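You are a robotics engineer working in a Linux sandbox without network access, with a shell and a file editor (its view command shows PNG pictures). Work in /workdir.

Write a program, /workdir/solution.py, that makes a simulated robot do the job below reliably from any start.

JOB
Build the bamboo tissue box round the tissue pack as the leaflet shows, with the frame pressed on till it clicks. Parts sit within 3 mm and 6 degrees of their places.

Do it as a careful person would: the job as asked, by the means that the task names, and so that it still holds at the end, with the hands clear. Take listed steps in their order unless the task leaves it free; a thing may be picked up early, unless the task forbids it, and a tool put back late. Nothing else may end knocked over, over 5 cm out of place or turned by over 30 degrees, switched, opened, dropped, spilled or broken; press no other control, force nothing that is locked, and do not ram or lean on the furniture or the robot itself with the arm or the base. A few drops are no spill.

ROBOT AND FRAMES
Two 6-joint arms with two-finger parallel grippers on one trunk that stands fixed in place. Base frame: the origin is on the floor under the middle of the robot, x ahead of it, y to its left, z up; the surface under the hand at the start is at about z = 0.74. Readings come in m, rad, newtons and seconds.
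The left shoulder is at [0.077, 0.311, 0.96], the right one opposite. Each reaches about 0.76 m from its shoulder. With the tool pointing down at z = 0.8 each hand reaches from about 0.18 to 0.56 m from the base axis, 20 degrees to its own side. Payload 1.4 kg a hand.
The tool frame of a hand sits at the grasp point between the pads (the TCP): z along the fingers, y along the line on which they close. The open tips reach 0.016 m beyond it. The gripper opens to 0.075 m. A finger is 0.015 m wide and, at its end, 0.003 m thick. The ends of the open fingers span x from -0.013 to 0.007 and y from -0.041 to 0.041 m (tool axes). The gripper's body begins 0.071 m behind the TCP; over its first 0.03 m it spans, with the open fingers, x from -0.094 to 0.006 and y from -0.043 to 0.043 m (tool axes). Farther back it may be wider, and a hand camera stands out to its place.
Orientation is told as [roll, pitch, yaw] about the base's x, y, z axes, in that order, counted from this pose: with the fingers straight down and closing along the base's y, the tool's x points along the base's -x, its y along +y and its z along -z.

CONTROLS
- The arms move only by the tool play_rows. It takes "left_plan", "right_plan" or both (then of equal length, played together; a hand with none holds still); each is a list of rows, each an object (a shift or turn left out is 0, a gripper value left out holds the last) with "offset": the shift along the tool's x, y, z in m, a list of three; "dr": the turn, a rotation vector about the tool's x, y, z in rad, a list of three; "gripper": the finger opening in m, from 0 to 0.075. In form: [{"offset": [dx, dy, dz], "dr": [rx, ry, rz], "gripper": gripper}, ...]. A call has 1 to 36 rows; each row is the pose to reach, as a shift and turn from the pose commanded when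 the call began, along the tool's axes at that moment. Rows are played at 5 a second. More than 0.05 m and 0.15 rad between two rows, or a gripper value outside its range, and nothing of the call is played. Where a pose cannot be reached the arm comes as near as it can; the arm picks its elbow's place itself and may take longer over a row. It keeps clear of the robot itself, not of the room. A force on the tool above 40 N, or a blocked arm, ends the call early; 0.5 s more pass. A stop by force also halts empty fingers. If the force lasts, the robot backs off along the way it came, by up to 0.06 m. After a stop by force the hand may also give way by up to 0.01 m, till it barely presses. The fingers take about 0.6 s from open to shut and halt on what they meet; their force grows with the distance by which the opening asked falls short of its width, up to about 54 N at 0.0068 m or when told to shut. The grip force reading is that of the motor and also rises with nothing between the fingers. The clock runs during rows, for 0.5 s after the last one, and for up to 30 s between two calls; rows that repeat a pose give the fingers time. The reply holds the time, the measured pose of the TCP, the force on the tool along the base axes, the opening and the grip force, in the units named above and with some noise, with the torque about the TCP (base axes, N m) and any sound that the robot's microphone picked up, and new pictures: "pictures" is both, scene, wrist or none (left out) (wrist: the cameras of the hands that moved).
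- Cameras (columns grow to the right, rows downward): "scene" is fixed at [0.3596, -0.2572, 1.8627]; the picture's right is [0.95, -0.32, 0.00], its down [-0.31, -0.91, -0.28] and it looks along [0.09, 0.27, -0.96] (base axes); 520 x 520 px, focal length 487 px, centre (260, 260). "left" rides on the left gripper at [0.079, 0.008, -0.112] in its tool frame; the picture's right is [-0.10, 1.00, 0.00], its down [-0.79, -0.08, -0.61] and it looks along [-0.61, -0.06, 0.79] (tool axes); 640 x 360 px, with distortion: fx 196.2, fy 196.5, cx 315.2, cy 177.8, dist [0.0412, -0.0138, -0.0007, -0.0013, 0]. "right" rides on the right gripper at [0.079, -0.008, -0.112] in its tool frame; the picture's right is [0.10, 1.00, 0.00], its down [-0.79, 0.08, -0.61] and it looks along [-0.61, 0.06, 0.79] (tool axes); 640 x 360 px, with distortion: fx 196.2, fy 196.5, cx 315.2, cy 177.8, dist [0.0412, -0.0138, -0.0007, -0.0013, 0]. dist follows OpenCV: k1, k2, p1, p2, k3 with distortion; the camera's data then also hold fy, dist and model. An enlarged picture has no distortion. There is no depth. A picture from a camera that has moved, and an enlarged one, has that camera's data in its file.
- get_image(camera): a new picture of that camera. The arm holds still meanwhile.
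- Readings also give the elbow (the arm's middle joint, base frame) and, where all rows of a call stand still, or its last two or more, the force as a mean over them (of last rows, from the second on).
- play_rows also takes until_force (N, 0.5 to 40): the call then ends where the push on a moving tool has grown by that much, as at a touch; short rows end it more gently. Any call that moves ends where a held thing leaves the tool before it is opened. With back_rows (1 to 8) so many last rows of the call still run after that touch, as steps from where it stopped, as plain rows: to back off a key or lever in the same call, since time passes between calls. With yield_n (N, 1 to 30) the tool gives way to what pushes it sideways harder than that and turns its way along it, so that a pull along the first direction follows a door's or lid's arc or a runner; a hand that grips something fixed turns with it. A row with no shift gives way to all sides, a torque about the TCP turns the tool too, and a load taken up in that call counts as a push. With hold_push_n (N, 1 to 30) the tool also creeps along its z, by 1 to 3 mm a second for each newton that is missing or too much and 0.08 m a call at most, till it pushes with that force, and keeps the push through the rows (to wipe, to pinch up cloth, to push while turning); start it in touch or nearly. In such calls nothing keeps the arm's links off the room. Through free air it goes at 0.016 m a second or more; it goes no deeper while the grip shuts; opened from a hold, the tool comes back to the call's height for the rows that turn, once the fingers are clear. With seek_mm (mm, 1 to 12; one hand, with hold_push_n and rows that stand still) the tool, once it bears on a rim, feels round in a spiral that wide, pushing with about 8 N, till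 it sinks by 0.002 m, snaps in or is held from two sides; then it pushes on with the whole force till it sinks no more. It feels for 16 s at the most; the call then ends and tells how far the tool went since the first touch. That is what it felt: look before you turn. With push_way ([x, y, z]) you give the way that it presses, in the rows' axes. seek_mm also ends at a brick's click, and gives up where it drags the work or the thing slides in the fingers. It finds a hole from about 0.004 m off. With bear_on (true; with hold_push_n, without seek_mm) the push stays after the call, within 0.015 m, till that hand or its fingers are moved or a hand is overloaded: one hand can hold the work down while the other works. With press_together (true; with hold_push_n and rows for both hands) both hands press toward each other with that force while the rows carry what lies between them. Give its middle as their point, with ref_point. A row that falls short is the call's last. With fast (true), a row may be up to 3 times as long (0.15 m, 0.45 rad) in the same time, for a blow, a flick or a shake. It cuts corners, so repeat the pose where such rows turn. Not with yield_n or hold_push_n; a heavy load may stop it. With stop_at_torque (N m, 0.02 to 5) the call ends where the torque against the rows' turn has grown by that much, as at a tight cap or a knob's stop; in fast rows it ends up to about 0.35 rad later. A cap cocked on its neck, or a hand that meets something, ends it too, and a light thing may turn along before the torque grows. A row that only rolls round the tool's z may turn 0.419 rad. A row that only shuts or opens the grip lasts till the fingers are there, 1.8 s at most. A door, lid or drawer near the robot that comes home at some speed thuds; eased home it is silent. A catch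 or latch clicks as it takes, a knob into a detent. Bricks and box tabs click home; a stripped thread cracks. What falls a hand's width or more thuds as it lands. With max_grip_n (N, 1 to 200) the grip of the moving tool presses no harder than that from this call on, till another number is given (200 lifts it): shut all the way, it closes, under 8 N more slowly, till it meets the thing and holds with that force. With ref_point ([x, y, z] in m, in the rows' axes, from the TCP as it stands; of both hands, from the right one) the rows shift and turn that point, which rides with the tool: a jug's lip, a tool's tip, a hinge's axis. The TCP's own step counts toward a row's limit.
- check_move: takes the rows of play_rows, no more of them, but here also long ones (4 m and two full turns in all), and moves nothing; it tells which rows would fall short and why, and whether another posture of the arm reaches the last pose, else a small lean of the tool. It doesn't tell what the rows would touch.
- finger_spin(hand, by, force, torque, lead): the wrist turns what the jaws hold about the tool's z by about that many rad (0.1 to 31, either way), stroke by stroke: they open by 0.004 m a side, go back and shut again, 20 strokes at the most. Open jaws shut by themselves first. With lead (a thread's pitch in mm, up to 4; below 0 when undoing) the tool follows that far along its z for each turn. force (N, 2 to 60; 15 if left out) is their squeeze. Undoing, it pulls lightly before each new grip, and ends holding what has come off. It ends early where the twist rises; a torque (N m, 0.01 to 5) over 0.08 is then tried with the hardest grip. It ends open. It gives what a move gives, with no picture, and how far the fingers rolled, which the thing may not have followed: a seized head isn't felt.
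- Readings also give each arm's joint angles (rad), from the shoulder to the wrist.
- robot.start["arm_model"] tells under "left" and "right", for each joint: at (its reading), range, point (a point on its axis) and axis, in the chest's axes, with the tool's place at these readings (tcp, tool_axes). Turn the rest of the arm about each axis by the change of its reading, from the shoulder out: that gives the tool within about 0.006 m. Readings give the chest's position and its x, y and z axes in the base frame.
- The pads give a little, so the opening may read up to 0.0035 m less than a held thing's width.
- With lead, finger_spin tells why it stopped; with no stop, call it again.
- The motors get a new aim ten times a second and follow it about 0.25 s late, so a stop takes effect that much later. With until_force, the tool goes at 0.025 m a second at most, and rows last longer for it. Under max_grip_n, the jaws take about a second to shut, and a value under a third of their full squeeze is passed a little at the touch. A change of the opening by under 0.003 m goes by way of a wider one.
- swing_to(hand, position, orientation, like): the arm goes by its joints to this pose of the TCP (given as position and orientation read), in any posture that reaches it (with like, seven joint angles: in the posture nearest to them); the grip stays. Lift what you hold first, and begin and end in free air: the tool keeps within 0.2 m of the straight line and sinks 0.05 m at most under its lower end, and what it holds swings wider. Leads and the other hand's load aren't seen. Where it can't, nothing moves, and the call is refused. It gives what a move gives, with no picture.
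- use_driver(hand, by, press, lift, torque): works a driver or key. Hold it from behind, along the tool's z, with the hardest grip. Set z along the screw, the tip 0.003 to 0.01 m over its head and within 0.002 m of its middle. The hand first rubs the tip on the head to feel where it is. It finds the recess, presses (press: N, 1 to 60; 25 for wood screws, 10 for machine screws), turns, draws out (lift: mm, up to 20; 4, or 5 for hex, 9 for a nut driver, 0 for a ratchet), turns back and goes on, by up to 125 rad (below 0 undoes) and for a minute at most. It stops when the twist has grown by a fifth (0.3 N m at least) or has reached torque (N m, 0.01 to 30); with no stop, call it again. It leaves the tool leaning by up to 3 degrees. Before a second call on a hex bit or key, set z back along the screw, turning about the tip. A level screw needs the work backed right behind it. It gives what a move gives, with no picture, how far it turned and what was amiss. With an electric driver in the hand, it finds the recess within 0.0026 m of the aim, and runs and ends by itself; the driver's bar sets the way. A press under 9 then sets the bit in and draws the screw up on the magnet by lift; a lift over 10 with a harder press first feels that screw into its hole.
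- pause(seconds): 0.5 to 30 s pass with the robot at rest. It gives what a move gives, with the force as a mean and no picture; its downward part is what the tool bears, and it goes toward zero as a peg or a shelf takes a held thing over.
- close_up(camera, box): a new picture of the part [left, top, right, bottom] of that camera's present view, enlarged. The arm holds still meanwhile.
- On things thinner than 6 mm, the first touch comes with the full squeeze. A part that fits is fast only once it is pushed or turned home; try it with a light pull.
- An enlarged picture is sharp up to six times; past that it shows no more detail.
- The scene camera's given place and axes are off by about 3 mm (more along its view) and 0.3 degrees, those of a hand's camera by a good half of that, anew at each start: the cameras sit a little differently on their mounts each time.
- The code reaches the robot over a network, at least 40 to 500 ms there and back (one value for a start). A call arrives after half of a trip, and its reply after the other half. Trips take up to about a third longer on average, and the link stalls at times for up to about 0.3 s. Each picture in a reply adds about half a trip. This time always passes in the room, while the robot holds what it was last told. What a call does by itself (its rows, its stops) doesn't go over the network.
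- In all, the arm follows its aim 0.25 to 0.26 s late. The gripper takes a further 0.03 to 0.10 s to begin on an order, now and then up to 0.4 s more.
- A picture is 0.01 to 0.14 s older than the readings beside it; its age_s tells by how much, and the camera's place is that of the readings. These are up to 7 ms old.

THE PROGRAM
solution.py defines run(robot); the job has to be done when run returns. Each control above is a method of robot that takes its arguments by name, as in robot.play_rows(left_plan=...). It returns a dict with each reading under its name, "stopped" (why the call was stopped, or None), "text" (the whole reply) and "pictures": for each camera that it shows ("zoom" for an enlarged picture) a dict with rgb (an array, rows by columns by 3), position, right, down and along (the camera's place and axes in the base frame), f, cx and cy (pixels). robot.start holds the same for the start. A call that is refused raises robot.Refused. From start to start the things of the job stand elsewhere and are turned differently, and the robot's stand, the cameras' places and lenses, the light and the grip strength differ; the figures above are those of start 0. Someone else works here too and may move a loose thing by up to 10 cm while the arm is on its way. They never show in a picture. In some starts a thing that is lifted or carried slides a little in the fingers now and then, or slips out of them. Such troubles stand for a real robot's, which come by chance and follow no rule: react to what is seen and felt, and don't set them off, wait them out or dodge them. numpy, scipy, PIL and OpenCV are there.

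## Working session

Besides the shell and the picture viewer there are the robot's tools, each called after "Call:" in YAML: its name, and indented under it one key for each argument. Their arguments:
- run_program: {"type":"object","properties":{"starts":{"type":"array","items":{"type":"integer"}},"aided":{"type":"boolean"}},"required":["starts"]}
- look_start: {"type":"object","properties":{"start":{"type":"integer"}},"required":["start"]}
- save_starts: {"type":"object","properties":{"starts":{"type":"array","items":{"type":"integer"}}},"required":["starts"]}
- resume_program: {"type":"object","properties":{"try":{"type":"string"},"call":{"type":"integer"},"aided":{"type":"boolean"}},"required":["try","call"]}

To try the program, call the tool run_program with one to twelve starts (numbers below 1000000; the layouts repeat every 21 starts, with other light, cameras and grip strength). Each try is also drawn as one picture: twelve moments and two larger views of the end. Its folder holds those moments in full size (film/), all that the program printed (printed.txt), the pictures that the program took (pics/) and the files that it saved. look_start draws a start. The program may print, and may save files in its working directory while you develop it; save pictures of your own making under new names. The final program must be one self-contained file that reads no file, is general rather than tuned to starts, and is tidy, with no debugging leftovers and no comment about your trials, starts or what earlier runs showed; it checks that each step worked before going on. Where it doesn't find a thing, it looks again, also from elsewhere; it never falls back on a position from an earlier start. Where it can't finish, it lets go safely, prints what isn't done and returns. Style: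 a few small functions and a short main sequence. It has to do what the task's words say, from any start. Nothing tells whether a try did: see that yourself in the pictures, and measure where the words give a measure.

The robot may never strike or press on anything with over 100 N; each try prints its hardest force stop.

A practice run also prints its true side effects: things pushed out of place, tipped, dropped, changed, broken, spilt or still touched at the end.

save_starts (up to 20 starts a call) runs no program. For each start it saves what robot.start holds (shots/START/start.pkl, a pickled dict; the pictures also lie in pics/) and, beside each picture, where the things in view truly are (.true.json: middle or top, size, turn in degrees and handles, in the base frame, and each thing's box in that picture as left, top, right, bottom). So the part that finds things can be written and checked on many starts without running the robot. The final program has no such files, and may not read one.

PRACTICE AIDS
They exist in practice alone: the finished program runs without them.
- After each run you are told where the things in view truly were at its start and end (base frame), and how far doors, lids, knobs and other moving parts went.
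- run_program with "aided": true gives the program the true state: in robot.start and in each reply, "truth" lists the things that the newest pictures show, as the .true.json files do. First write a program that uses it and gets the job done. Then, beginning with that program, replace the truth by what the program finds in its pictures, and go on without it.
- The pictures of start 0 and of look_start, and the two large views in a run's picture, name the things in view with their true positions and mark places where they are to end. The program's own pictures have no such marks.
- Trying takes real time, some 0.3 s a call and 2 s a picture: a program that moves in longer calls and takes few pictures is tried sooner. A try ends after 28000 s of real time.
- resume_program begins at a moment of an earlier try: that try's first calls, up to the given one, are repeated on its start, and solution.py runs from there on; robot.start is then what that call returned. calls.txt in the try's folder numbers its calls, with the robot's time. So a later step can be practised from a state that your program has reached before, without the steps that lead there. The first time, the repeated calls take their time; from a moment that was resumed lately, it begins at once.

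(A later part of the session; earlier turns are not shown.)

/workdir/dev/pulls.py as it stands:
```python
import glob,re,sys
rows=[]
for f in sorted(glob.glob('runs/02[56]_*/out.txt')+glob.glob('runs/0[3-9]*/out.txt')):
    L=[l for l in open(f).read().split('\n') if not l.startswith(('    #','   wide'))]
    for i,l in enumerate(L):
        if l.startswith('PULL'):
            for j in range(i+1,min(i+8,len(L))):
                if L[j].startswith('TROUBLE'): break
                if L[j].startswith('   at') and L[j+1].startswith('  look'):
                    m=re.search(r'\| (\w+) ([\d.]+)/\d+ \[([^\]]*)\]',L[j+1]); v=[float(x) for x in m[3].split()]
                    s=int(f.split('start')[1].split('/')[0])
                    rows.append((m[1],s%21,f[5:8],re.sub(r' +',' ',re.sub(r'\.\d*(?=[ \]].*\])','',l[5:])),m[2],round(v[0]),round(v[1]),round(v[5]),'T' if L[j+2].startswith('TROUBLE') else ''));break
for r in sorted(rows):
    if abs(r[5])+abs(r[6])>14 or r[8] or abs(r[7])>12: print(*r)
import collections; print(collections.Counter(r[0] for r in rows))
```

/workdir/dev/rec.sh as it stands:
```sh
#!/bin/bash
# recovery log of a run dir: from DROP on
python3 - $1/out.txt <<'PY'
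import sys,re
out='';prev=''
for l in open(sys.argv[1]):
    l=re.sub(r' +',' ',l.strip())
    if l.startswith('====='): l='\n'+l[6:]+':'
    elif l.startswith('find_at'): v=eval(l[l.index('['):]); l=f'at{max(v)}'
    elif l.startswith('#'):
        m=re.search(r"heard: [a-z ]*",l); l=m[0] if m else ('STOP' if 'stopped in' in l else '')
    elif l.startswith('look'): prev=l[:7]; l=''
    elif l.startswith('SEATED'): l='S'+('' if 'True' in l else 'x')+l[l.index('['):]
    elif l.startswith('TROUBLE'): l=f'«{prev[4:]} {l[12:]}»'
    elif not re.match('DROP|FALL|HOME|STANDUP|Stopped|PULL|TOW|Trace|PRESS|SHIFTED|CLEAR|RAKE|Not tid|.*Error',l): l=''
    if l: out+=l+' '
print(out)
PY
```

```bash
cd /workdir && cat src/g_steps.py && cat src/e_arm.py
```

```text
# ---------------------------------------------------------------- handling one part

SQUEEZE = {"pack": 20}
SETTLED = (0.002, 0.002, 0.002, 0.02, 0.02, 0.04)

# For each seat, in mm, four heights over its bottom: its rim, where a try pushes to, where the part has entered, and where
# it may be let go; then the play along and across the part. With FREE play, nothing but the aim sets the part.
Seat = namedtuple("Seat", "rim probe entered home along across")
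FREE = 9
SEATS = {kind: Seat(*np.array(sizes) / 1000) for kind, sizes in {
    "pack": (6, -1, 3, 3, FREE, 1.5), "post": (10, 3, 6, 5, 1.1, 1.1), "plate": (0, -2, 5, 5, FREE, FREE),
    "short": (75, 69.5, 72.5, 25, 2, 0.6), "long": (75, 69.5, 72.5, 25, 2, 0.6), "frame": (8, 3, 7, 7, 1.5, 1.5),
    "lid": (6, 0, 3, 3, 2, 2), "rack": (14, 5, 11.5, 8, 2, 0.7)}.items()}


def seat_in(base, kind):
    return SEATS["rack" if base.kind == "rack" else kind]


def unguided(kind):
    return np.array([SEATS[kind].along, SEATS[kind].across]) == FREE / 1000


def above(arm, tool, height):
    raised = arm.within_reach(shifted(tool, Z * height), 0.01)
    if raised is None:
        raise Trouble("no room above")
    return raised


def must_see(arm, *bodies, **options):
    if not arm.look(*bodies, **options):
        raise Trouble(f"the {bodies[0].kind} is not where it was")


def check_grooves(arm, post):
    found = find_grooves(arm.view, post, arm.bench.without(post) + gripper(arm.tool, arm.gap), 0.04).pose
    axis = 0 if upright(post.pose) else 2
    if found[:3, axis] @ post.pose[:3, axis] < 0.5:
        post.pose = found
        if post is arm.load:
            arm.grip = arm.first_grip = inv(arm.tool) @ found
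            arm.grasp = arm.grasp._replace(tool=inv(arm.grip))
        raise Trouble("the post faces another way")


def hover(arm, body, hold, gap):
    """Brings the hand over a pose on a part, looking at it from high up and again from near."""
    for least in (400, 320):
        before = body.pose
        way, others = arm.way_up(body.pose @ hold, arm.cargo()), Relief(arm.bench.without(arm.load, *arm.bench.group(body)))
        if way is None or arm.room(way[0]) < 0 or not arm.fits(way[0], gap, others):
            raise Trouble(f"the {body.kind} has been moved")
        if least == 400:
            arm.travel(way[-1], gap=None if arm.load else gap)
            must_see(arm, body.base or body, least=least)
        else:
            arm.follow(way[:1:-1] or way[-1:], pace=0.02, rest=1)
            arm.note_lag()
            must_see(arm, body, least=least)
    if norm(gap_between(body.pose, before)[:2]) > 0.01:
        raise Trouble(f"the {body.kind} has been moved")
    if body.kind == "post":
        check_grooves(arm, body)


def descend(arm, body, hold):
    """Lowers the fingers round a part; if one of them lands on it, they try again a little to either side."""
    strays = []
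    for aside in (0, 0, 0.0012, -0.0012, 0.0022, -0.0022, 0):
        goal = body.pose @ hold @ pose(Y * (aside - np.mean(strays or 0)))
        arm.steer(above(arm, goal, 0.016 if strays else 0.024))
        arm.feel(goal, 12)
        miss = gap_between(arm.tool, goal)
        strays.append(miss[:3] @ goal[:3, 1])
        print("   at", mm(miss), body.kind, round((inv(body.pose @ hold) @ arm.tool)[1, 3] * 1000, 1), aside)  # DEBUG
        if miss[2] < 0.0032:
            return
        arm.steer(above(arm, goal, miss[2] + 0.006))
        if miss[2] > 0.009:
            break
    raise Trouble(f"the fingers met something above the {body.kind}")


def grip(arm, body, grasp):
    hover(arm, body, grasp.tool, grasp.gap)
    descend(arm, body, grasp.tool)
    arm.set_gap(0.0, max_grip_n=SQUEEZE.get(body.kind, 200))
    if not arm.closed_on(grasp):
        arm.set_gap(grasp.gap)
        raise Trouble(f"the fingers did not close on the {body.kind}")
    arm.grasp = grasp


def pick(body, move):
    arm, lift = move.arm, 0.008 + (seat_in(body.base, body.kind).rim if body.base else 0.014 * body.fallen)
    grip(arm, body, move.grasp)
    miss = gap_between(inv(arm.tool) @ body.pose @ move.grasp.tool, np.eye(4)) * (1, 0, 1, 0, 1, 0)
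    arm.grip = arm.first_grip = nudged(np.eye(4), miss) @ inv(move.grasp.tool)
    arm.load, body.base, body.fallen = body, None, False
    arm.line(shifted(arm.true(arm.command), Z * lift), pace=0.005)
    if arm.look(body) and body.kind == "post" and not upright(body.pose):
        check_grooves(arm, body)


def release(arm):
    arm.load = None
    arm.set_gap(arm.grasp.gap)
    arm.line(above(arm, arm.tool, 0.03), pace=0.01)


def set_down(arm, place):
    body = arm.load
    arm.travel(above(arm, place @ inv(arm.grip), 0.015))
    arm.look(body)
    arm.feel(shifted(place, -Z * 0.002) @ inv(arm.grip), 8)
    if body.points()[:, 2].min() > TABLE + {"lid": 0.011, "post": 0.016}.get(body.kind, 0.005):
        raise Trouble(f"something lies under the {body.kind}")
    release(arm)
    body.pose, body.fallen = landed(body.kind, body.pose, Z, []), body.kind in HOLDERS
    if not body.fallen:
        must_see(arm, body, loose={body: PUSHED / 4})


class Search:
    """Guesses at how far a seat lies off the aim (along, across, turned), weighed by the tries that missed it."""

    def __init__(self, kind, seat):
        half = np.vstack(SHAPES[kind].corners).max(axis=0)
        self.play = np.vstack([(np.array([1, 0, s * half[1]]) / seat.along, np.array([0, 1, s * half[0]]) / seat.across) for s in (-1, 1)])
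        self.guesses = np.random.default_rng(0).standard_t(3, (800, 3)) * (0.0005, 0.0005, 0.005)
        self.weights, self.aim, self.strays = np.ones(800), np.zeros(3), [np.zeros(3)]

    def fits(self, offset):
        return np.abs((self.guesses - offset) @ self.play.T).max(axis=1) < 1

    def missed(self, tried):
        """Aims anew at the likeliest guess, allowing for how the hand has strayed from its aims."""
        self.weights *= np.where(self.fits(tried), 0.15, 0.99)
        self.strays.append(tried - self.aim)
        self.aim = max(self.guesses, key=lambda guess: self.weights @ self.fits(guess) - norm(guess[:2]) * 1000) - np.mean(self.strays, axis=0)


def lower_in(arm, base, place):
    """Tries about a seat till the part in hand sinks into it."""
    body, levels = arm.load, seat_in(base, arm.load.kind)
    search, trim, foot = Search(body.kind, levels), np.zeros(3), np.vstack(body.shape.corners) * (1, 1, 0)

    def goal(height, offset=(0, 0, 0)):
        return base.pose @ place @ flat(offset[0], offset[1], height, offset[2]) @ inv(arm.grip)

    def miss():
        return gap_between(inv(base.pose @ place) @ body.pose, np.eye(4))[[0, 1, 5]]

    def sinks(height, enough, offset, **options):
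        arm.steer(goal(height, offset), **options)
        print("   down", round(height * 1000), "top", round(apply(inv(base.pose @ place) @ body.pose, foot)[:, 2].max() * 1000, 1), "off", mm(np.r_[offset[:2], 0, 0, 0, offset[2]])[[0, 1, 5]], mm(gap_between(inv(base.pose @ place) @ body.pose, np.eye(4))), arm.force)  # DEBUG
        return apply(inv(base.pose @ place) @ body.pose, foot)[:, 2].max() < enough

    arm.travel(above(arm, goal(levels.rim), 0.025))
    must_see(arm, base, body)
    for attempt in range(7 if body.kind in PANELS else 12):
        if arm.steer(goal(levels.rim + 0.005)) or gap_between(arm.tool, goal(levels.rim))[2] > 0.011:
            raise Trouble(f"the {body.kind} meets something above its seat")
        arm.note_lag()
        if attempt % 3 == 0 or body.kind in PANELS:
            must_see(arm, base, body)
        offset = search.aim + trim
        arm.steer(goal(levels.rim + 0.002, offset))
        tried = miss()
        print("   tried", mm(np.r_[tried[:2], 0, 0, 0, tried[2]])[[0, 1, 5]], "grip", mm(gap_between(arm.grip, inv(arm.grasp.tool))))  # DEBUG
        if sinks(levels.probe, levels.entered, offset) and sinks(-0.002, levels.home, offset, until_force=15):
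            off = miss()[:2] * unguided(body.kind)
            if norm(off) < 0.001 + 0.0001 * attempt:
                return
            trim[:2] -= 0.7 * off
        else:
            search.missed(tried)
        arm.steer(goal(levels.rim + 0.005, offset))
        if arm.adrift:
            arm.settle(arm.command)
    raise Trouble(f"the {body.kind} does not go in")


def in_place(body, at):
    miss, leeway = gap_between(body.pose, at), 0.002 if unguided(body.kind).any() else 0.003
    return norm(miss[:2]) < leeway and abs(miss[2]) < min(SEATS[body.kind].home, 0.005) and norm(miss[3:]) < 0.06


def sits_well(arm, body, place):
    """Looks at a part that has been let go, if need be from farther up too."""
    base = body.base
    for rise in (0, 0.03):
        if rise:
            arm.line(above(arm, arm.tool, rise), pace=0.01)
        body.pose = base.pose @ place
        seen = arm.look(base, body, loose={body: SETTLED})
        print("SEATED", body.kind, seen, mm(gap_between(inv(base.pose) @ body.pose, place)))  # DEBUG
        if seen and in_place(body, base.pose @ place):
            body.pose = base.pose @ place
            return True
    return False


def seat(arm, at, base):
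    body, place = arm.load, inv(base.pose) @ at
    lower_in(arm, base, place)
    release(arm)
    body.base = base
    if not sits_well(arm, body, place) and body.kind != "frame":
        body.pose, body.base, body.fallen = levelled(body.pose, max(body.pose[2, 3], TABLE + place[2, 3])), None, True
        raise Trouble(f"the {body.kind} does not sit in its place")


def drag(body, pull):
    arm, hold = pull.arm, inv(body.pose) @ pull.tool
    hover(arm, body, hold, 0.0)
    descend(arm, body, hold)
    start = shifted(body.pose @ hold, -Z * 0.005)
    arm.steer(start)
    arm.feel(shifted(start, pull.stroke), 20)
    arm.line(above(arm, arm.tool, 0.03), pace=0.01)
    body.pose = shifted(body.pose, pull.stroke * (1 - 0.012 / norm(pull.stroke)))
    must_see(arm, body, loose={body: PUSHED}, least=480)


def tow(holder, move):
    arm, shift = move.arm, move.place[:3, 3] - holder.pose[:3, 3]
    grip(arm, holder, move.grasp)
    start = arm.tool
    arm.feel(shifted(holder.pose @ move.grasp.tool, shift), 18)
    arm.bench.shift(holder, shifted(holder.pose, gap_between(arm.tool, start)[:3] * (1, 1, 0)))
    release(arm)
    must_see(arm, holder, loose={holder: PUSHED / 4}, least=400)


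def let_go(arm):
    """Lowers what the hand holds till it rests on something, and opens."""
    body = arm.load
    arm.feel(shifted(arm.tool, Z * (TABLE - body.points()[:, 2].min())), 8)
    release(arm)
    arm.bench.drop(body)


def press(arm, body, hold):
    """Presses on a part with shut fingertips; the soft arm turns the depth of the command into force."""
    hover(arm, body, hold, 0.0)
    arm.steer(shifted(body.pose @ hold, Z * 0.004))
    arm.steer(shifted(body.pose @ hold, -Z * 0.015), pace=0.002, rest=2)
    arm.line(above(arm, body.pose @ hold, 0.02))


# ---------------------------------------------------------------- an arm that learns where its hand truly is

CRUISE = TABLE + 0.128
PLATFORM = np.array([0.17, 0.48, 0.865])
WIDE_OPEN = 0.075
ERROR_SPREAD = np.r_[[0.025] * 3, [0.05] * 3, [0.012] * 3, 0.006, 0.015, 0.002, [0.002] * 3, [0.008] * 3]
MODEL_NOISE = np.diag([0.0013] * 3 + [0.006] * 3) ** 2
OUTERMOST = np.vstack([HOUSING, blades(WIDE_OPEN)])
OUTERMOST = OUTERMOST[ConvexHull(OUTERMOST).vertices]
STICKING = np.array([0.0007] * 3 + [0.002] * 3)
IN_HAND = np.array([0.0006, 0.0003, 0.0004, 0.006, 0.012, 0.006])
SLID, PUSHED = np.array([0.004, 0.0003, 0.004, 0.006, 0.06, 0.006]), np.array([0.012, 0.012, 0, 0, 0, 0.15])
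PARKS = {"back": (0.01, 0.58, 0.97), "aside": (0.19, 0.67, 0.95), "laden": (0.29, 0.47, 0.93)}


def read_pose(reply, hand):
    return pose(reply[hand + "_position"], Rotation.from_euler("xyz", reply[hand + "_orientation"]).as_matrix() @ DOWN)


def tool_at(position, yaw=0.0, tilt=0.0, lean=0.0):
    """A tool pose from fingers-down: tilted about the closing line, leant across it, then turned."""
    return pose(position, rot(Z * yaw) @ rot(X * lean) @ rot(-Y * tilt) @ DOWN)


def in_platform(points):
    return (np.abs(points) < PLATFORM).all(axis=1).any()


class Arm:
    """Poses given to an arm are true ones; it converts them with a model of its errors fitted to its pictures."""

    def __init__(self, robot, bench, hand):
        self.robot, self.bench, self.hand = robot, bench, hand
        self.reading = self.command = read_pose(robot.start, hand)
        self.lens = robot.start["pictures"][hand]
        self.mount = inv(self.reading) @ camera_pose(self.lens)
        self.gap, self.force, self.heard = WIDE_OPEN, np.zeros(3), ""
        self.load, self.grasp, self.grip, self.first_grip = None, None, None, None
        self.lag, self.adrift, self.parked, self.view = np.zeros(6), True, None, None
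        self.shots, self.residue, self.covariance = [], np.zeros(6), np.diag(ERROR_SPREAD ** 2)
        self.set_errors(np.zeros(len(ERROR_SPREAD)))

    # the model: offsets of the joints, a shift that the joints share, a lean of the shoulder, an offset of the tool

    def set_errors(self, errors):
        shoulder = pose(SHOULDER[self.hand])
        self.errors = errors
        self.root = shoulder @ pose(matrix=rot(errors[9:12])) @ inv(shoulder)
        self.end = nudged(np.eye(4), errors[12:])

    def model(self, q):
        """The tool's pose at these readings, and how it changes with the errors."""
        shares = joint_shares(self.hand, q)
        tool, points, axes = chain(self.hand, q + self.errors[:6] + shares @ self.errors[6:9])
        tool = self.root @ tool @ self.end
        joints = twists(tool, apply(self.root, points), axes @ self.root[:3, :3].T)
        own_axes = np.kron(np.eye(2), tool[:3, :3].T)
        return tool, np.vstack([joints, shares.T @ joints, twists(tool, SHOULDER[self.hand], np.eye(3)), own_axes]).T

    def learn(self, reading, tool, noise):
        q = inverse(self.hand, reading)[0]
        self.shots.append((q, tool, inv(MODEL_NOISE + noise)))
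        for _ in range(2):
            information, pull = np.diag(ERROR_SPREAD ** -2.0), -self.errors / ERROR_SPREAD ** 2
            for angles, seen, weight in self.shots:
                expected, rates = self.model(angles)
                information = information + rates.T @ weight @ rates
                pull = pull + rates.T @ weight @ gap_between(seen, expected)
            self.covariance = inv(information)
            self.set_errors(self.errors + self.covariance @ pull)
        self.residue = gap_between(tool, self.model(q)[0])

    def true(self, reading):
        return nudged(self.model(inverse(self.hand, reading)[0])[0], self.residue)

    @property
    def tool(self):
        return self.true(self.reading)

    def joints(self, tool, rounds=0):
        """The readings for a tool pose, refined in rounds, and the room left: in rad at the joints' ends, in dm of reach."""
        bare, shift = inv(self.root) @ nudged(tool, -self.residue) @ inv(self.end), self.errors[6:9]
        out = tool[:3, 3] - SHOULDER[self.hand]
        gain = shift[:2] @ out[:2] / norm(out[:2])
        q, spare = inverse(self.hand, shifted(bare, -shift), abs(gain))
        q = q - self.errors[:6]
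        for _ in range(rounds):
            q = inverse(self.hand, bare, abs(gain) - gain)[0] - self.errors[:6] - joint_shares(self.hand, q) @ shift
        return q, min((q - Q_LOW).min(), (Q_HIGH - q).min(), 10 * (spare - 0.001))

    def room(self, tool):
        """The room left at a pose; none if the hand would meet the platform or the arm's own foot."""
        q, room = self.joints(tool)
        if room < -0.02 or tool[0, 3] > 0.38:
            return room
        points = apply(forward(self.hand, q), OUTERMOST)
        foot = norm(points[:, :2] - SHOULDER[self.hand][:2], axis=1) < 0.09
        return -1.0 if foot.any() or in_platform(points) else room

    # free space

    def fits(self, tool, gap, relief):
        """Whether the hand and the forearm keep clear of the things, and the fingers of the platform, at this pose."""
        if not (relief.clears(apply(tool, blades(gap))) and relief.clears(apply(tool, HOUSING), wide=True)):
            return False
        if tool[0, 3] < 0.33 and in_platform(apply(forward(self.hand, self.joints(tool)[0]), blades(gap))):
            return False
        elbow, wrist, hand = chain(self.hand, inverse(self.hand, tool)[0])[1][2:5]
        spine = np.vstack([np.linspace(wrist, hand, 4), np.linspace(wrist, (wrist + elbow) / 2, 6)])
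        return relief.clears((spine[:, None] + LINK).reshape(-1, 3), wide=True)

    def within_reach(self, tool, room=0.03):
        """This pose, drawn toward the shoulder or away from it as far as needed."""
        inward = (SHOULDER[self.hand] - tool[:3, 3]) * (1, 1, 0)
        inward *= math.copysign(1 / norm(inward), norm(inward) - 0.38)
        return next((t for t in (shifted(tool, inward * d) for d in np.arange(0, 0.2, 0.005)) if self.room(t) > room), None)

    def way_up(self, tool, cargo, righting=0.0):
        """Poses that raise the hand, and these points riding with it, above everything on the table; each may right it by a share."""
        rise = CRUISE - apply(tool, np.vstack([OUTERMOST, cargo]))[:, 2].min()
        poses = [tool]
        for _ in range(math.ceil(rise / 0.015)):
            poses.append(self.within_reach(nudged(poses[-1], np.r_[Z * 0.015, righting * np.cross(Z, poses[-1][:3, 2])]), 0.0))
            if poses[-1] is None:
                return None
        return poses

    def cargo(self):
        return apply(self.grip, np.vstack(self.load.shape.corners)) if self.load else np.zeros((0, 3))

    # moving

    def note(self, reply):
        self.reading, self.gap = read_pose(reply, self.hand), reply[self.hand + "_finger_gap"]
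        self.force = np.array(reply.get(self.hand + "_mean force", reply[self.hand + "_force"]))
        self.heard += " ".join(line for line in reply["text"].splitlines() if line.startswith("heard"))
        if self.load:
            self.load.pose = self.tool @ self.grip
        return reply

    def closed_on(self, grasp):
        return max(0.001, grasp.width - 0.006) < self.gap < grasp.width + 0.004

    def check_hold(self):
        if self.load and not self.closed_on(self.grasp):
            body, self.load = self.load, None
            self.bench.drop(body)
            self.set_gap(self.grasp.gap)
            raise Trouble(f"the {body.kind} slipped out")

    def play(self, readings, gap=None, **options):
        """Plays poses as they are read; tells why it stopped, if it did."""
        self.parked = None
        for first in range(0, len(readings), 36):
            way = [self.command] + readings[first:first + 36]
            steps = [inv(self.command) @ reading for reading in way[1:]]
            rows = [{"offset": step[:3, 3].tolist(), "dr": rotvec(step).tolist()} for step in steps]
            if gap is not None:
                rows[0]["gripper"] = float(gap)
            reply = self.note(self.robot.play_rows(**{self.hand + "_plan": rows}, **options))
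            self.command = way[-1]
            if "is now the measured one" in reply["text"]:
                self.command, self.adrift = self.reading, True
            elif reply["stopped"] or "out of reach" in reply["text"]:
                passed = [t for pair in zip(way, way[1:]) for t in between(*pair, 0.0005, 0.005)]
                self.command, self.adrift = min(passed, key=lambda t: norm(gap_between(t, self.reading) / STICKING)), True
            self.check_hold()
            if reply["stopped"]:
                return reply["stopped"]
        return None

    def follow(self, poses, pace=0.04, rest=0, gap=None, **options):
        readings = [self.command]
        for tool in poses:
            q, room = self.joints(tool, 4)
            if room < -0.1:
                raise Trouble("the way is out of reach")
            readings += between(readings[-1], forward(self.hand, np.clip(q, Q_LOW, Q_HIGH)), pace, 0.14)
        return self.play(readings[1:] + readings[-1:] * rest, gap, **options)

    def line(self, goal, pace=0.02, **options):
        return self.follow(between(self.true(self.command), goal, pace), **options)

    def note_lag(self):
        """Notes, in free air, how far the hand hangs off its command, leaving out what is mere sticking."""
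        lag = gap_between(self.true(self.command), self.tool)
        self.lag = lag - np.clip(lag, -STICKING, STICKING)

    def steer(self, goal, pace=0.004, **options):
        return self.line(nudged(goal, self.lag), pace, **options)

    def feel(self, goal, force):
        """Steers on till something holds the hand; a stop from which it gets on again was mere friction."""
        for _ in range(4):
            start = self.reading
            if not self.steer(goal, until_force=force):
                return True
            if norm(self.reading[:3, 3] - start[:3, 3]) < 0.002:
                break
        return False

    def set_gap(self, gap, **options):
        self.play([self.command], gap, **options)

    def settle(self, reading):
        """Commands a pose outright, in free air, so that the command is known again."""
        angles = Rotation.from_matrix(reading[:3, :3] @ DOWN).as_euler("xyz")
        self.note(self.robot.swing_to(hand=self.hand, position=reading[:3, 3].tolist(), orientation=angles.tolist()))
        self.command, self.adrift = reading, False

    def travel(self, goal, gap=None):
        """Goes up, across above everything, and down to the goal."""
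        tool, cargo = self.true(self.command), self.cargo()
        up, down = (self.way_up(end, cargo) or self.way_up(end, cargo, 0.08) for end in (tool, goal))
        if not (up and down):
            raise Trouble("no way up")
        start, end = self.joints(up[-1], 4)[0], self.joints(down[-1], 4)[0]
        count = math.ceil((np.abs(end - start).max() + np.abs(end - start).sum()) / 0.24)
        across = [nudged(self.model(q)[0], self.residue) for q in np.linspace(start, end, count + 1)[1:-1]]
        across = [(self.way_up(tool, cargo) or [tool])[-1] for tool in across]
        rise, onward = up[2::2] + up[-1:], across + down[-1:] + down[-3:0:-2] + [goal, goal]
        if gap is None or len(up) == 1:
            stopped = self.follow(rise + onward, gap=gap)
        else:
            stopped = self.follow(rise) or self.follow(onward, gap=gap)
        if stopped:
            raise Trouble(stopped)
        if self.adrift:
            self.settle(self.command)
        self.note_lag()

    def park(self, place="back"):
        position = np.array(PARKS["laden" if self.load else place]) * (1, SIDE[self.hand], 1)
        out = position - SHOULDER[self.hand]
        if self.parked != place:
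            self.travel(tool_at(position, math.atan2(out[1], out[0])))
            self.parked = place

    # looking

    def overview(self):
        return self.picture(apply(self.tool @ self.mount, [Z]), 640)

    def picture(self, points, least=160):
        """An enlarged view of these points, taken at rest."""
        self.note(self.robot.pause(seconds=0.5))
        self.check_hold()
        local = apply(inv(self.tool @ self.mount), points)
        pixels = self.lens["f"] * local[:, :2] / np.maximum(local[:, 2:], 0.02) + (self.lens["cx"], self.lens["cy"])
        box = box_round(np.vstack([pixels - 20, pixels + 20]), np.array([640, 360]), least, 16 / 9)
        picture = self.robot.close_up(camera=self.hand, box=box)["pictures"]["zoom"]
        self.given = inv(self.reading) @ camera_pose(picture)  # DEBUG
        return View(picture, self.tool @ self.mount)

    def find_fingers(self):
        """Finds where the camera sits on the hand, from the fingertips in its picture."""
        view = self.picture(apply(self.tool, [(0, -0.045, 0.01), (0, 0.045, 0.01)]), 150)
        hand = gripper(self.tool, WIDE_OPEN)
        fit = Fit(view, hand, [Freedom(hand, self.tool, (0.0025, 0.0025, 0.0025, 0, 0, 0))])
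        print("fingers", self.hand, round(fit.support(*hand), 2), fit.amount * 2.5, mm(gap_between(self.given, self.mount)))  # DEBUG
        if fit.support(*hand) < 0.6:
            return False
        offset = inv(self.tool) @ fit.motions()[0] @ self.tool
        self.mount = inv(offset) @ self.mount
        self.shots = [(q, seen @ offset, weight) for q, seen, weight in self.shots]
        return True

    def fit(self, view, things, focus, doubt, loose):
        """Fits the things and the part in hand; the first freedom stands for the error in the hand's own pose."""
        tool, held = self.tool, [self.load] if self.load else []
        freedoms = [Freedom(things, pose(tool[:3, 3]), doubt)]
        freedoms += [Freedom(self.bench.group(body), body.pose, loose.get(body, slack(body))) for body in things]
        freedoms += [Freedom(held, tool, loose.get(body, IN_HAND)) for body in held]
        return Fit(view, things + held + gripper(tool, self.gap), freedoms, [body for body in focus if body.kind in PANELS])

    def look(self, *focus, loose=(), least=320):
        """Fits the things in view to a picture of the focus; tells whether each of the focus was found."""
        view = self.picture(np.vstack([body.points() for body in focus]), least)
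        tool, rates, loose = self.tool, self.model(inverse(self.hand, self.reading)[0])[1], dict(loose)
        in_view = [body.base or body for body in self.bench.bodies if body in focus or view.inside(view.project(body.points()), -30).any()]
        things = [body for body in self.bench.without(self.load) if (body.base or body) in in_view]
        things.sort(key=lambda body: body.base is not None)
        doubt = np.linalg.cholesky(rates @ self.covariance @ rates.T + MODEL_NOISE)
        if self.load:
            self.load.pose = tool @ self.first_grip
        fit = self.fit(view, things, focus, doubt, loose)
        for body in [body for body in focus if not body.base and not body.fallen and body not in loose]:
            group = self.bench.group(body)
            for spread, enough in ((SLID, 1.0), (3 * SLID, 0.55)) if body is self.load else ((PUSHED, 0.8),):
                if fit.support(*group) > enough:
                    break
                wider = {**loose, body: spread}
                other = self.fit(view, things, focus, doubt, wider)
                print("   wide", body.kind, round(fit.support(*group), 2), round(other.support(*group), 2), round(other.score - fit.score, 1), mm(gap_between(inv(tool) @ other.pose_of(body), inv(tool) @ body.pose)))  # DEBUG
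                risen = body is self.load and body.kind not in PANELS and other.pose_of(body)[2, 3] > fit.pose_of(body)[2, 3]
                if other.support(*group) > fit.support(*group) + (0.3 if risen else 0.1) and other.score > fit.score + 3:
                    print("SHIFTED", body.kind)  # DEBUG
                    fit, loose = other, wider
        record(self, fit, focus)  # DEBUG
        needed = [0.3 if body is self.load else 0.62 if loose.get(body) is PUSHED else 0.45 for body in focus]
        if any(fit.support(*self.bench.group(body)) < share for body, share in zip(focus, needed)):
            return False
        back = inv(fit.motions()[0])
        found = [body for body in things if body in focus or not body.base and fit.support(*self.bench.group(body)) > 0.45]
        for body, at in [(body, back @ fit.pose_of(body)) for body in found]:
            self.bench.shift(body, at)
            if body.fallen and body in focus:
                self.bench.rest(body, body.points().mean(axis=0) - view.camera[:3, 3])
        if things:
            self.learn(self.reading, back @ tool, doubt @ inv(fit.information)[:6, :6] @ doubt.T)
        if self.load:
            self.grip = inv(tool) @ fit.pose_of(self.load)
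            self.first_grip = self.grip if self.load in loose else self.first_grip
            self.load.pose = self.tool @ self.grip
        self.view, view.camera = view, self.tool @ self.mount
        return True

    def calibrate(self):
        """Looks at the nearest things in several postures."""
        shoulder, fingers = SHOULDER[self.hand], False
        things = self.bench.all("stand", "rack", "board", "frame") or self.bench.bodies
        things = sorted(things, key=lambda body: norm(body.pose[:3, 3] - shoulder))[:2]
        postures = ((0, 0, 0), (1.4, 0, 0), (1.2, 0.2, -0.4), (0, 0.4, 0), (-1.4, 0, 0), (0.3, 0, 0), (-0.6, 0.2, 0))
        for (roll, tilt, lean), thing in zip(postures, itertools.cycle(things)):
            way = thing.pose[:3, 3] - shoulder
            tool = tool_at((0, 0, 0), math.atan2(way[1], way[0]) + roll * SIDE[self.hand], tilt, lean * SIDE[self.hand])
            camera = tool @ self.mount
            aim = camera[:3, 3] + camera[:3, 2] * (camera[2, 3] + 0.17) / -camera[2, 2]
            tool = shifted(tool, thing.pose[:3, 3] - aim)
            tool = self.within_reach(shifted(tool, X * max(0.0, 0.22 - tool[0, 3])), 0.15)
            if tool is None:
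                continue
            self.travel(tool, gap=WIDE_OPEN)
            fingers = fingers or self.find_fingers()
            self.look(thing, least=480)
            if fingers and len(self.shots) >= 5:
                return
        if len(self.shots) < 3:
            raise Trouble(f"the {self.hand} hand's camera does not find the kit")
```

```bash
cd /workdir && cat src/a_kin.py dev/t_plan.py; dev/rec.sh runs/038_start316 | cut -c1-400; ls runs | grep -E "start(1|22|43|64|85|106|127|148|169|316)$"
```

```text
import contextlib
import functools
import itertools
import math
from collections import namedtuple

import cv2
import numpy as np
from numpy.linalg import inv, norm
from scipy.spatial import ConvexHull, KDTree
from scipy.spatial.transform import Rotation

# ---------------------------------------------------------------- poses

X, Y, Z = np.eye(3)
DOWN = np.diag([-1.0, 1.0, -1.0])


def rot(vector):
    return cv2.Rodrigues(np.asarray(vector, float))[0]


def rotvec(matrix):
    return Rotation.from_matrix(matrix[:3, :3]).as_rotvec()


def pose(position=(0, 0, 0), matrix=np.eye(3)):
    out = np.eye(4)
    out[:3, :3], out[:3, 3] = matrix, position
    return out


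def flat(x, y, z, yaw=0.0):
    return pose((x, y, z), rot(Z * yaw))


def turned(t, quarters):
    return t @ flat(0, 0, 0, quarters * math.pi / 2)


def apply(t, points):
    return np.asarray(points, float) @ t[:3, :3].T + t[:3, 3]


def shifted(t, vector):
    return pose(t[:3, 3] + vector, t[:3, :3])


def gap_between(t, other):
    """The shift and the turn, along the base's axes, that take the other pose to this one."""
    return np.r_[t[:3, 3] - other[:3, 3], rotvec(t[:3, :3] @ other[:3, :3].T)]


def nudged(t, twist):
    return pose(t[:3, 3] + twist[:3], rot(twist[3:]) @ t[:3, :3])


def between(start, end, pace, turn=0.12):
    """Evenly spaced poses after the start, up to the end."""
    twist = gap_between(end, start)
    count = max(1, math.ceil(norm(twist[:3]) / pace), math.ceil(norm(twist[3:]) / turn))
    return [nudged(start, twist * (k + 1) / count) for k in range(count)]


def yaw_of(t):
    return math.atan2(t[1, 0], t[0, 0])


def upright(t):
    return t[2, 2] > 0.7


def wrap(angle, period=2 * math.pi):
    return (angle + period / 2) % period - period / 2


# ---------------------------------------------------------------- arm kinematics

SIDE = {"left": 1.0, "right": -1.0}
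SHOULDER = {hand: np.array([0.06, 0.3 * side, 0.96]) for hand, side in SIDE.items()}
UPPER, FORE, FORE_BEND = 0.264, math.hypot(0.245, 0.06), math.atan2(0.06, 0.245)
WRIST, HAND, HAND_OFFSET = 0.074, 0.1663, 0.044
Q_LOW = np.array([-2.583, -1.536, 0.035, -1.536, 0.035, -2.059])
Q_HIGH = np.array([3.019, 2.059, 3.054, 1.536, 3.107, 2.059])


def chain(hand, q):
    """Tool pose, and a point and the axis of each of the six joints."""
    s = SIDE[hand]
    point, frame, points, axes = SHOULDER[hand], np.eye(3), [], []
    steps = ((-s * Z, 0, (0.02, 0, 0)), (Y, 0, (0, 0, UPPER)), (Y, 1, (0.245, 0, 0.06)),
             (Y, 1, (0, 0, -WRIST)), (s * X, 1, (0, 0, 0)), (s * Z, 0, (-HAND_OFFSET, 0, -HAND)))
    for angle, (axis, square, link) in zip(q, steps):
        points.append(point)
        axes.append(frame @ axis)
        frame = frame @ rot(axis * (angle - square * math.pi / 2))
        point = point + frame @ link
    return pose(point, frame @ DOWN), np.array(points), np.array(axes)


def forward(hand, q):
    return chain(hand, q)[0]


def inverse(hand, tool, short=0.0):
    """Joint angles for a tool pose, stretching the arm to no less than so short of full; and how much it has to spare."""
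    s = SIDE[hand]
    wrist = tool[:3, 3] - HAND_OFFSET * tool[:3, 0] - HAND * tool[:3, 2] - SHOULDER[hand]
    heading = math.atan2(wrist[1], wrist[0])
    c, n = math.cos(heading), math.sin(heading)
    local = np.array([[c, n, 0], [-n, c, 0], [0, 0, 1]]) @ tool[:3, :3]
    pitch = math.atan2(-local[0, 2], -local[2, 2])
    lean = math.asin(min(1.0, max(-1.0, local[1, 2])))
    roll = yaw_of(rot(-X * lean) @ rot(-Y * pitch) @ local @ DOWN)
    out = math.hypot(wrist[0], wrist[1]) - 0.02 + WRIST * math.sin(pitch)
    up = wrist[2] + WRIST * math.cos(pitch)
    span = math.hypot(out, up)
    cosine = (min(span, UPPER + FORE - short) ** 2 - UPPER ** 2 - FORE ** 2) / (2 * UPPER * FORE)
    bend = math.acos(min(1.0, max(-1.0, cosine)))
    q2 = math.atan2(out, up) - math.atan2(FORE * math.sin(bend), UPPER + FORE * math.cos(bend))
    q3 = bend + FORE_BEND
    q = np.array([-s * heading, q2, q3, wrap(pitch - q2 - q3 + math.pi), s * lean + math.pi / 2, s * roll])
    return q, UPPER + FORE - short - span


def twists(tool, points, axes):
    """How the tool shifts and turns for a turn about each of these axes."""
    return np.c_[np.cross(axes, tool[:3, 3] - points), axes]


def joint_shares(hand, q):
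    """How the joints turn, damped near full stretch, to shift the tool along each axis."""
    rates = twists(*chain(hand, q))
    return np.linalg.solve(rates @ rates.T + 1e-4 * np.eye(6), rates[:, :3])
exec(open('dev/lib.py').read())
class R: start=pickle.load(open('shots/0/start.pkl','rb'))
def setup(i):
    b=Bench(); T=truebodies(truth(i),180)
    for k in LOOSE:
        t=[x for x in T if x.kind==k]
        if not t and k=='rack':
            L=[x for x in T if x.kind in('short','long')]; c=np.mean([x.pose[:3,3] for x in L],0); t=[Body('rack',flat(c[0],c[1],TABLE,yaw_of(L[0].pose)))]
        g=as_packed(k,t[0].pose); b.bodies+=g
        for x in g[1:]:
            m=min((y for y in T if y.kind==x.kind),key=lambda y:np.linalg.norm(y.pose[:2,3]-x.pose[:2,3]))
            assert np.linalg.norm(m.pose[:2,3]-x.pose[:2,3])<.003
            x.pose=pose(x.pose[:3,3],m.pose[:3,:3])
    return b,[Arm(R,b,h) for h in SIDE]
def desc(m): 
    if m is None: return 'NONE'
    return f'{m.arm.hand[0].upper()}{m.cost:.2f}'
if __name__=='__main__':
  for i in map(int,sys.argv[1:]):
    t=time.time(); b,arms=setup(i); P=Planner(b,arms); s=f'{i:2d} '
    for k in('board','pack','post','plate','short','long','frame','lid'):
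        for x in sorted(b.all(k),key=lambda x:x.pose[0,3]):
            m=next(P.takes(k,x.pose,P.relief(x)),None); s+=f'{k}:{desc(m)} '
            if m is None and not x.base:
                for n in range(6):
                    p=P.pull(x)
                    if p is None: s+='(NOPULL) '; break
                    s+=f'(pull {p.arm.hand[0]} {math.acos(-p.tool[2,2]):.2f} {np.linalg.norm(p.stroke)*1000:.0f}) '; x.pose=shifted(x.pose,p.stroke*(1-.008/np.linalg.norm(p.stroke)))
                    if next(P.takes(k,x.pose,P.relief(x)),None): break
            b.bodies.remove(x)
    print(s,f'{time.time()-t:.0f}s',flush=True)
STOP STOP «018 board slipped out» at(0.88, 17) «020 board is not where it was» at(0.04, 25) STOP «023 board slipped out» at(0.96, 28) 
pack: PULL right [-52. 90.07 0. ] 0.92 PULL right [-24.33 90.8 0. ] 0.8 «034 pack is not where it was» 
pack: PULL left [-54.5 -94.4 0. ] 0.92 «037 pack is not where it was» 
pack: PULL right [-26.92 100.46 0. ] 0.8 «040 pack is not where it was» 
pack: PULL left [-54.5 -94.4 0. ] 0.8 «043 pack is not where it was» Stopped, as the pack is not where it was. Not done: fit the pack, fit post 1 of 4, fit post 2 of 4, fit post 3 of 4, fit post 4 of 4, fit the plate, fit short 1 of 2, fit short 2 of 2, fit long 1 of 2, fit long 2 of 2, fit the frame, press the frame home, fit the lid. 
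009_start1
015_start1
019_start43
023_start22
026_start106
032_start148
033_start169
035_start1
038_start316
```

```bash
cd /workdir && for r in 019_start43 023_start22 026_start106 032_start148 033_start169 035_start1; do echo "== $r"; dev/rec.sh runs/$r | grep -E "^pack|PULL" | cut -c1-300; done; ls runs/038_start316 | head -80; python3 dev/pulls.py 2>&1 | tail -30
```

```text
== 019_start43
pack: PULL right [-62.23 62.23 0. ] 1.02 PULL right [-99. 0. 0.] 1.02 S[ 0. -0. -1.3 0.3 -0.1 0.3] 
== 023_start22
pack: PULL right [-99. 0. 0.] 1.02 PULL right [-68.42 -39.5 0. ] 0.8 «032 pack has been moved» 
pack: SHIFTED pack STOP STOP «036 thing lies under the pack» 
pack: SHIFTED pack «037 board is not where it was» 
pack: SHIFTED pack «038 board is not where it was» 
pack: SHIFTED pack S[ 1.7 -0.8 -1. -0. -0.4 -0. ] 
== 026_start106
pack: PULL right [-19.15 -71.48 0. ] 0.92 PULL right [-62.23 62.23 0. ] 1.02 PULL right [-99. 0. 0.] 1.02 PULL right [-94. 0. 0.] 0.75 S[-0.4 0.3 -1. 0.1 -0.3 0.1] 
== 032_start148
pack: PULL right [-105.29 28.21 0. ] 1.02 PULL right [-100.46 -26.92 0. ] 0.6 S[ 0.8 0.8 -0. -0. -0.4 0.2] 
== 033_start169
pack: PULL right [-26.92 100.46 0. ] 0.8 PULL left [-54.5 -94.4 0. ] 0.92 PULL right [-109. 0. 0.] 0.8 STOP «032 pack slipped out» at(0.98, 29) at(0.05, 7) 
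pack: PULL right [-65.68 17.6 0. ] 0.55 «035 pack is not where it was» 
pack: S[ 0.6 0.7 0. 0.1 -0.1 0.1] 
== 035_start1
pack: PULL right [-105.29 28.21 0. ] 1.02 PULL right [-100.46 -26.92 0. ] 0.6 «026 pack is not where it was» 
pack: S[ 0.5 0.2 -0.1 -0.2 -0.2 0.1] 
calls.txt
film
film.png
look001.jpg
look001.pkl
look002.jpg
look002.pkl
look003.jpg
look003.pkl
look004.jpg
look004.pkl
look005.jpg
look005.pkl
look006.jpg
look006.pkl
look007.jpg
look007.pkl
look008.jpg
look008.pkl
look009.jpg
look009.pkl
look010.jpg
look010.pkl
look011.jpg
look011.pkl
look012.jpg
look012.pkl
look013.jpg
look013.pkl
look014.jpg
look014.pkl
look015.jpg
look015.pkl
look016.jpg
look016.pkl
look017.jpg
look017.pkl
look018.jpg
look018.pkl
look019.jpg
look019.pkl
look020.jpg
look020.pkl
look021.jpg
look021.pkl
look022.jpg
look022.pkl
look023.jpg
look023.pkl
look024.jpg
look024.pkl
look025.jpg
look025.pkl
look026.jpg
look026.pkl
look027.jpg
look027.pkl
look028.jpg
look028.pkl
look029.jpg
look029.pkl
look030.jpg
look030.pkl
look031.jpg
look031.pkl
look032.jpg
look032.pkl
look033.jpg
look033.pkl
look034.jpg
look034.pkl
look035.jpg
look035.pkl
look036.jpg
look036.pkl
look037.jpg
look037.pkl
look038.jpg
look038.pkl
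look039.jpg
pack 0 031 left [-105 -28 0 ] 0.92 0.97 20 -4 33 
pack 0 035 left [-105 -28 0 ] 0.92 0.97 16 -9 34 
pack 0 038 left [-105 -28 0 ] 0.92 0.97 11 -9 31 
pack 1 026 right [-19 -71 0 ] 0.92 0.93 28 11 22 
pack 1 026 right [-62 62 0 ] 1.02 0.74 26 12 -18 
pack 1 026 right [-94 0 0.] 0.75 0.97 -4 -10 15 
pack 1 032 right [-100 -26 0 ] 0.6 0.98 -2 14 -21 
pack 1 033 right [-26 100 0 ] 0.8 0.87 21 5 -8 
pack 1 033 right [-65 17 0 ] 0.55 0.48 13 20 -20 T
pack 1 035 right [-100 -26 0 ] 0.6 0.28 8 17 -17 T
pack 1 038 left [-54 -94 0 ] 0.8 0.11 -8 -1 3 T
pack 1 038 left [-54 -94 0 ] 0.92 0.42 32 12 -1 T
pack 1 038 right [-24 90 0 ] 0.8 0.34 13 -4 -19 T
pack 1 038 right [-26 100 0 ] 0.8 0.40 35 -6 -18 T
pack 1 038 right [-52 90 0 ] 0.92 0.75 36 1 -6 
pack 9 025 left [-66 -66 0 ] 0.75 0.85 32 0 4 
pack 9 030 left [-13 51 0 ] 0.55 0.38 16 -1 3 T
pack 9 030 left [-34 -58 0 ] 0.75 0.67 17 -1 15 
pack 9 030 left [-37 64 0 ] 0.8 0.97 25 1 -9 
pack 9 030 left [-51 13 0 ] 0.75 0.94 -3 6 -13 
pack 9 035 left [ -26 -100 0 ] 0.75 0.85 27 4 15 
pack 9 036 left [ -26 -100 0 ] 0.75 0.82 27 4 15 
pack 10 025 left [-45 26 0 ] 0.55 0.94 17 10 -6 
pack 10 032 left [-74 0 0.] 0.55 0.97 -2 -9 15 
pack 10 035 left [-68 0 0.] 0.55 0.97 -11 -6 10 
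pack 10 036 left [-68 0 0.] 0.55 0.97 -11 -5 9 
pack 12 025 left [-90 -24 0 ] 0.75 0.90 18 -4 30 
pack 20 036 right [ 0 104 0.] 0.6 0.98 7 2 -13 
plate 13 030 left [-62 62 0 ] 0.55 0.98 0 4 14 
Counter({'pack': 55, 'plate': 25, 'lid': 15, 'board': 7, 'frame': 3})
```

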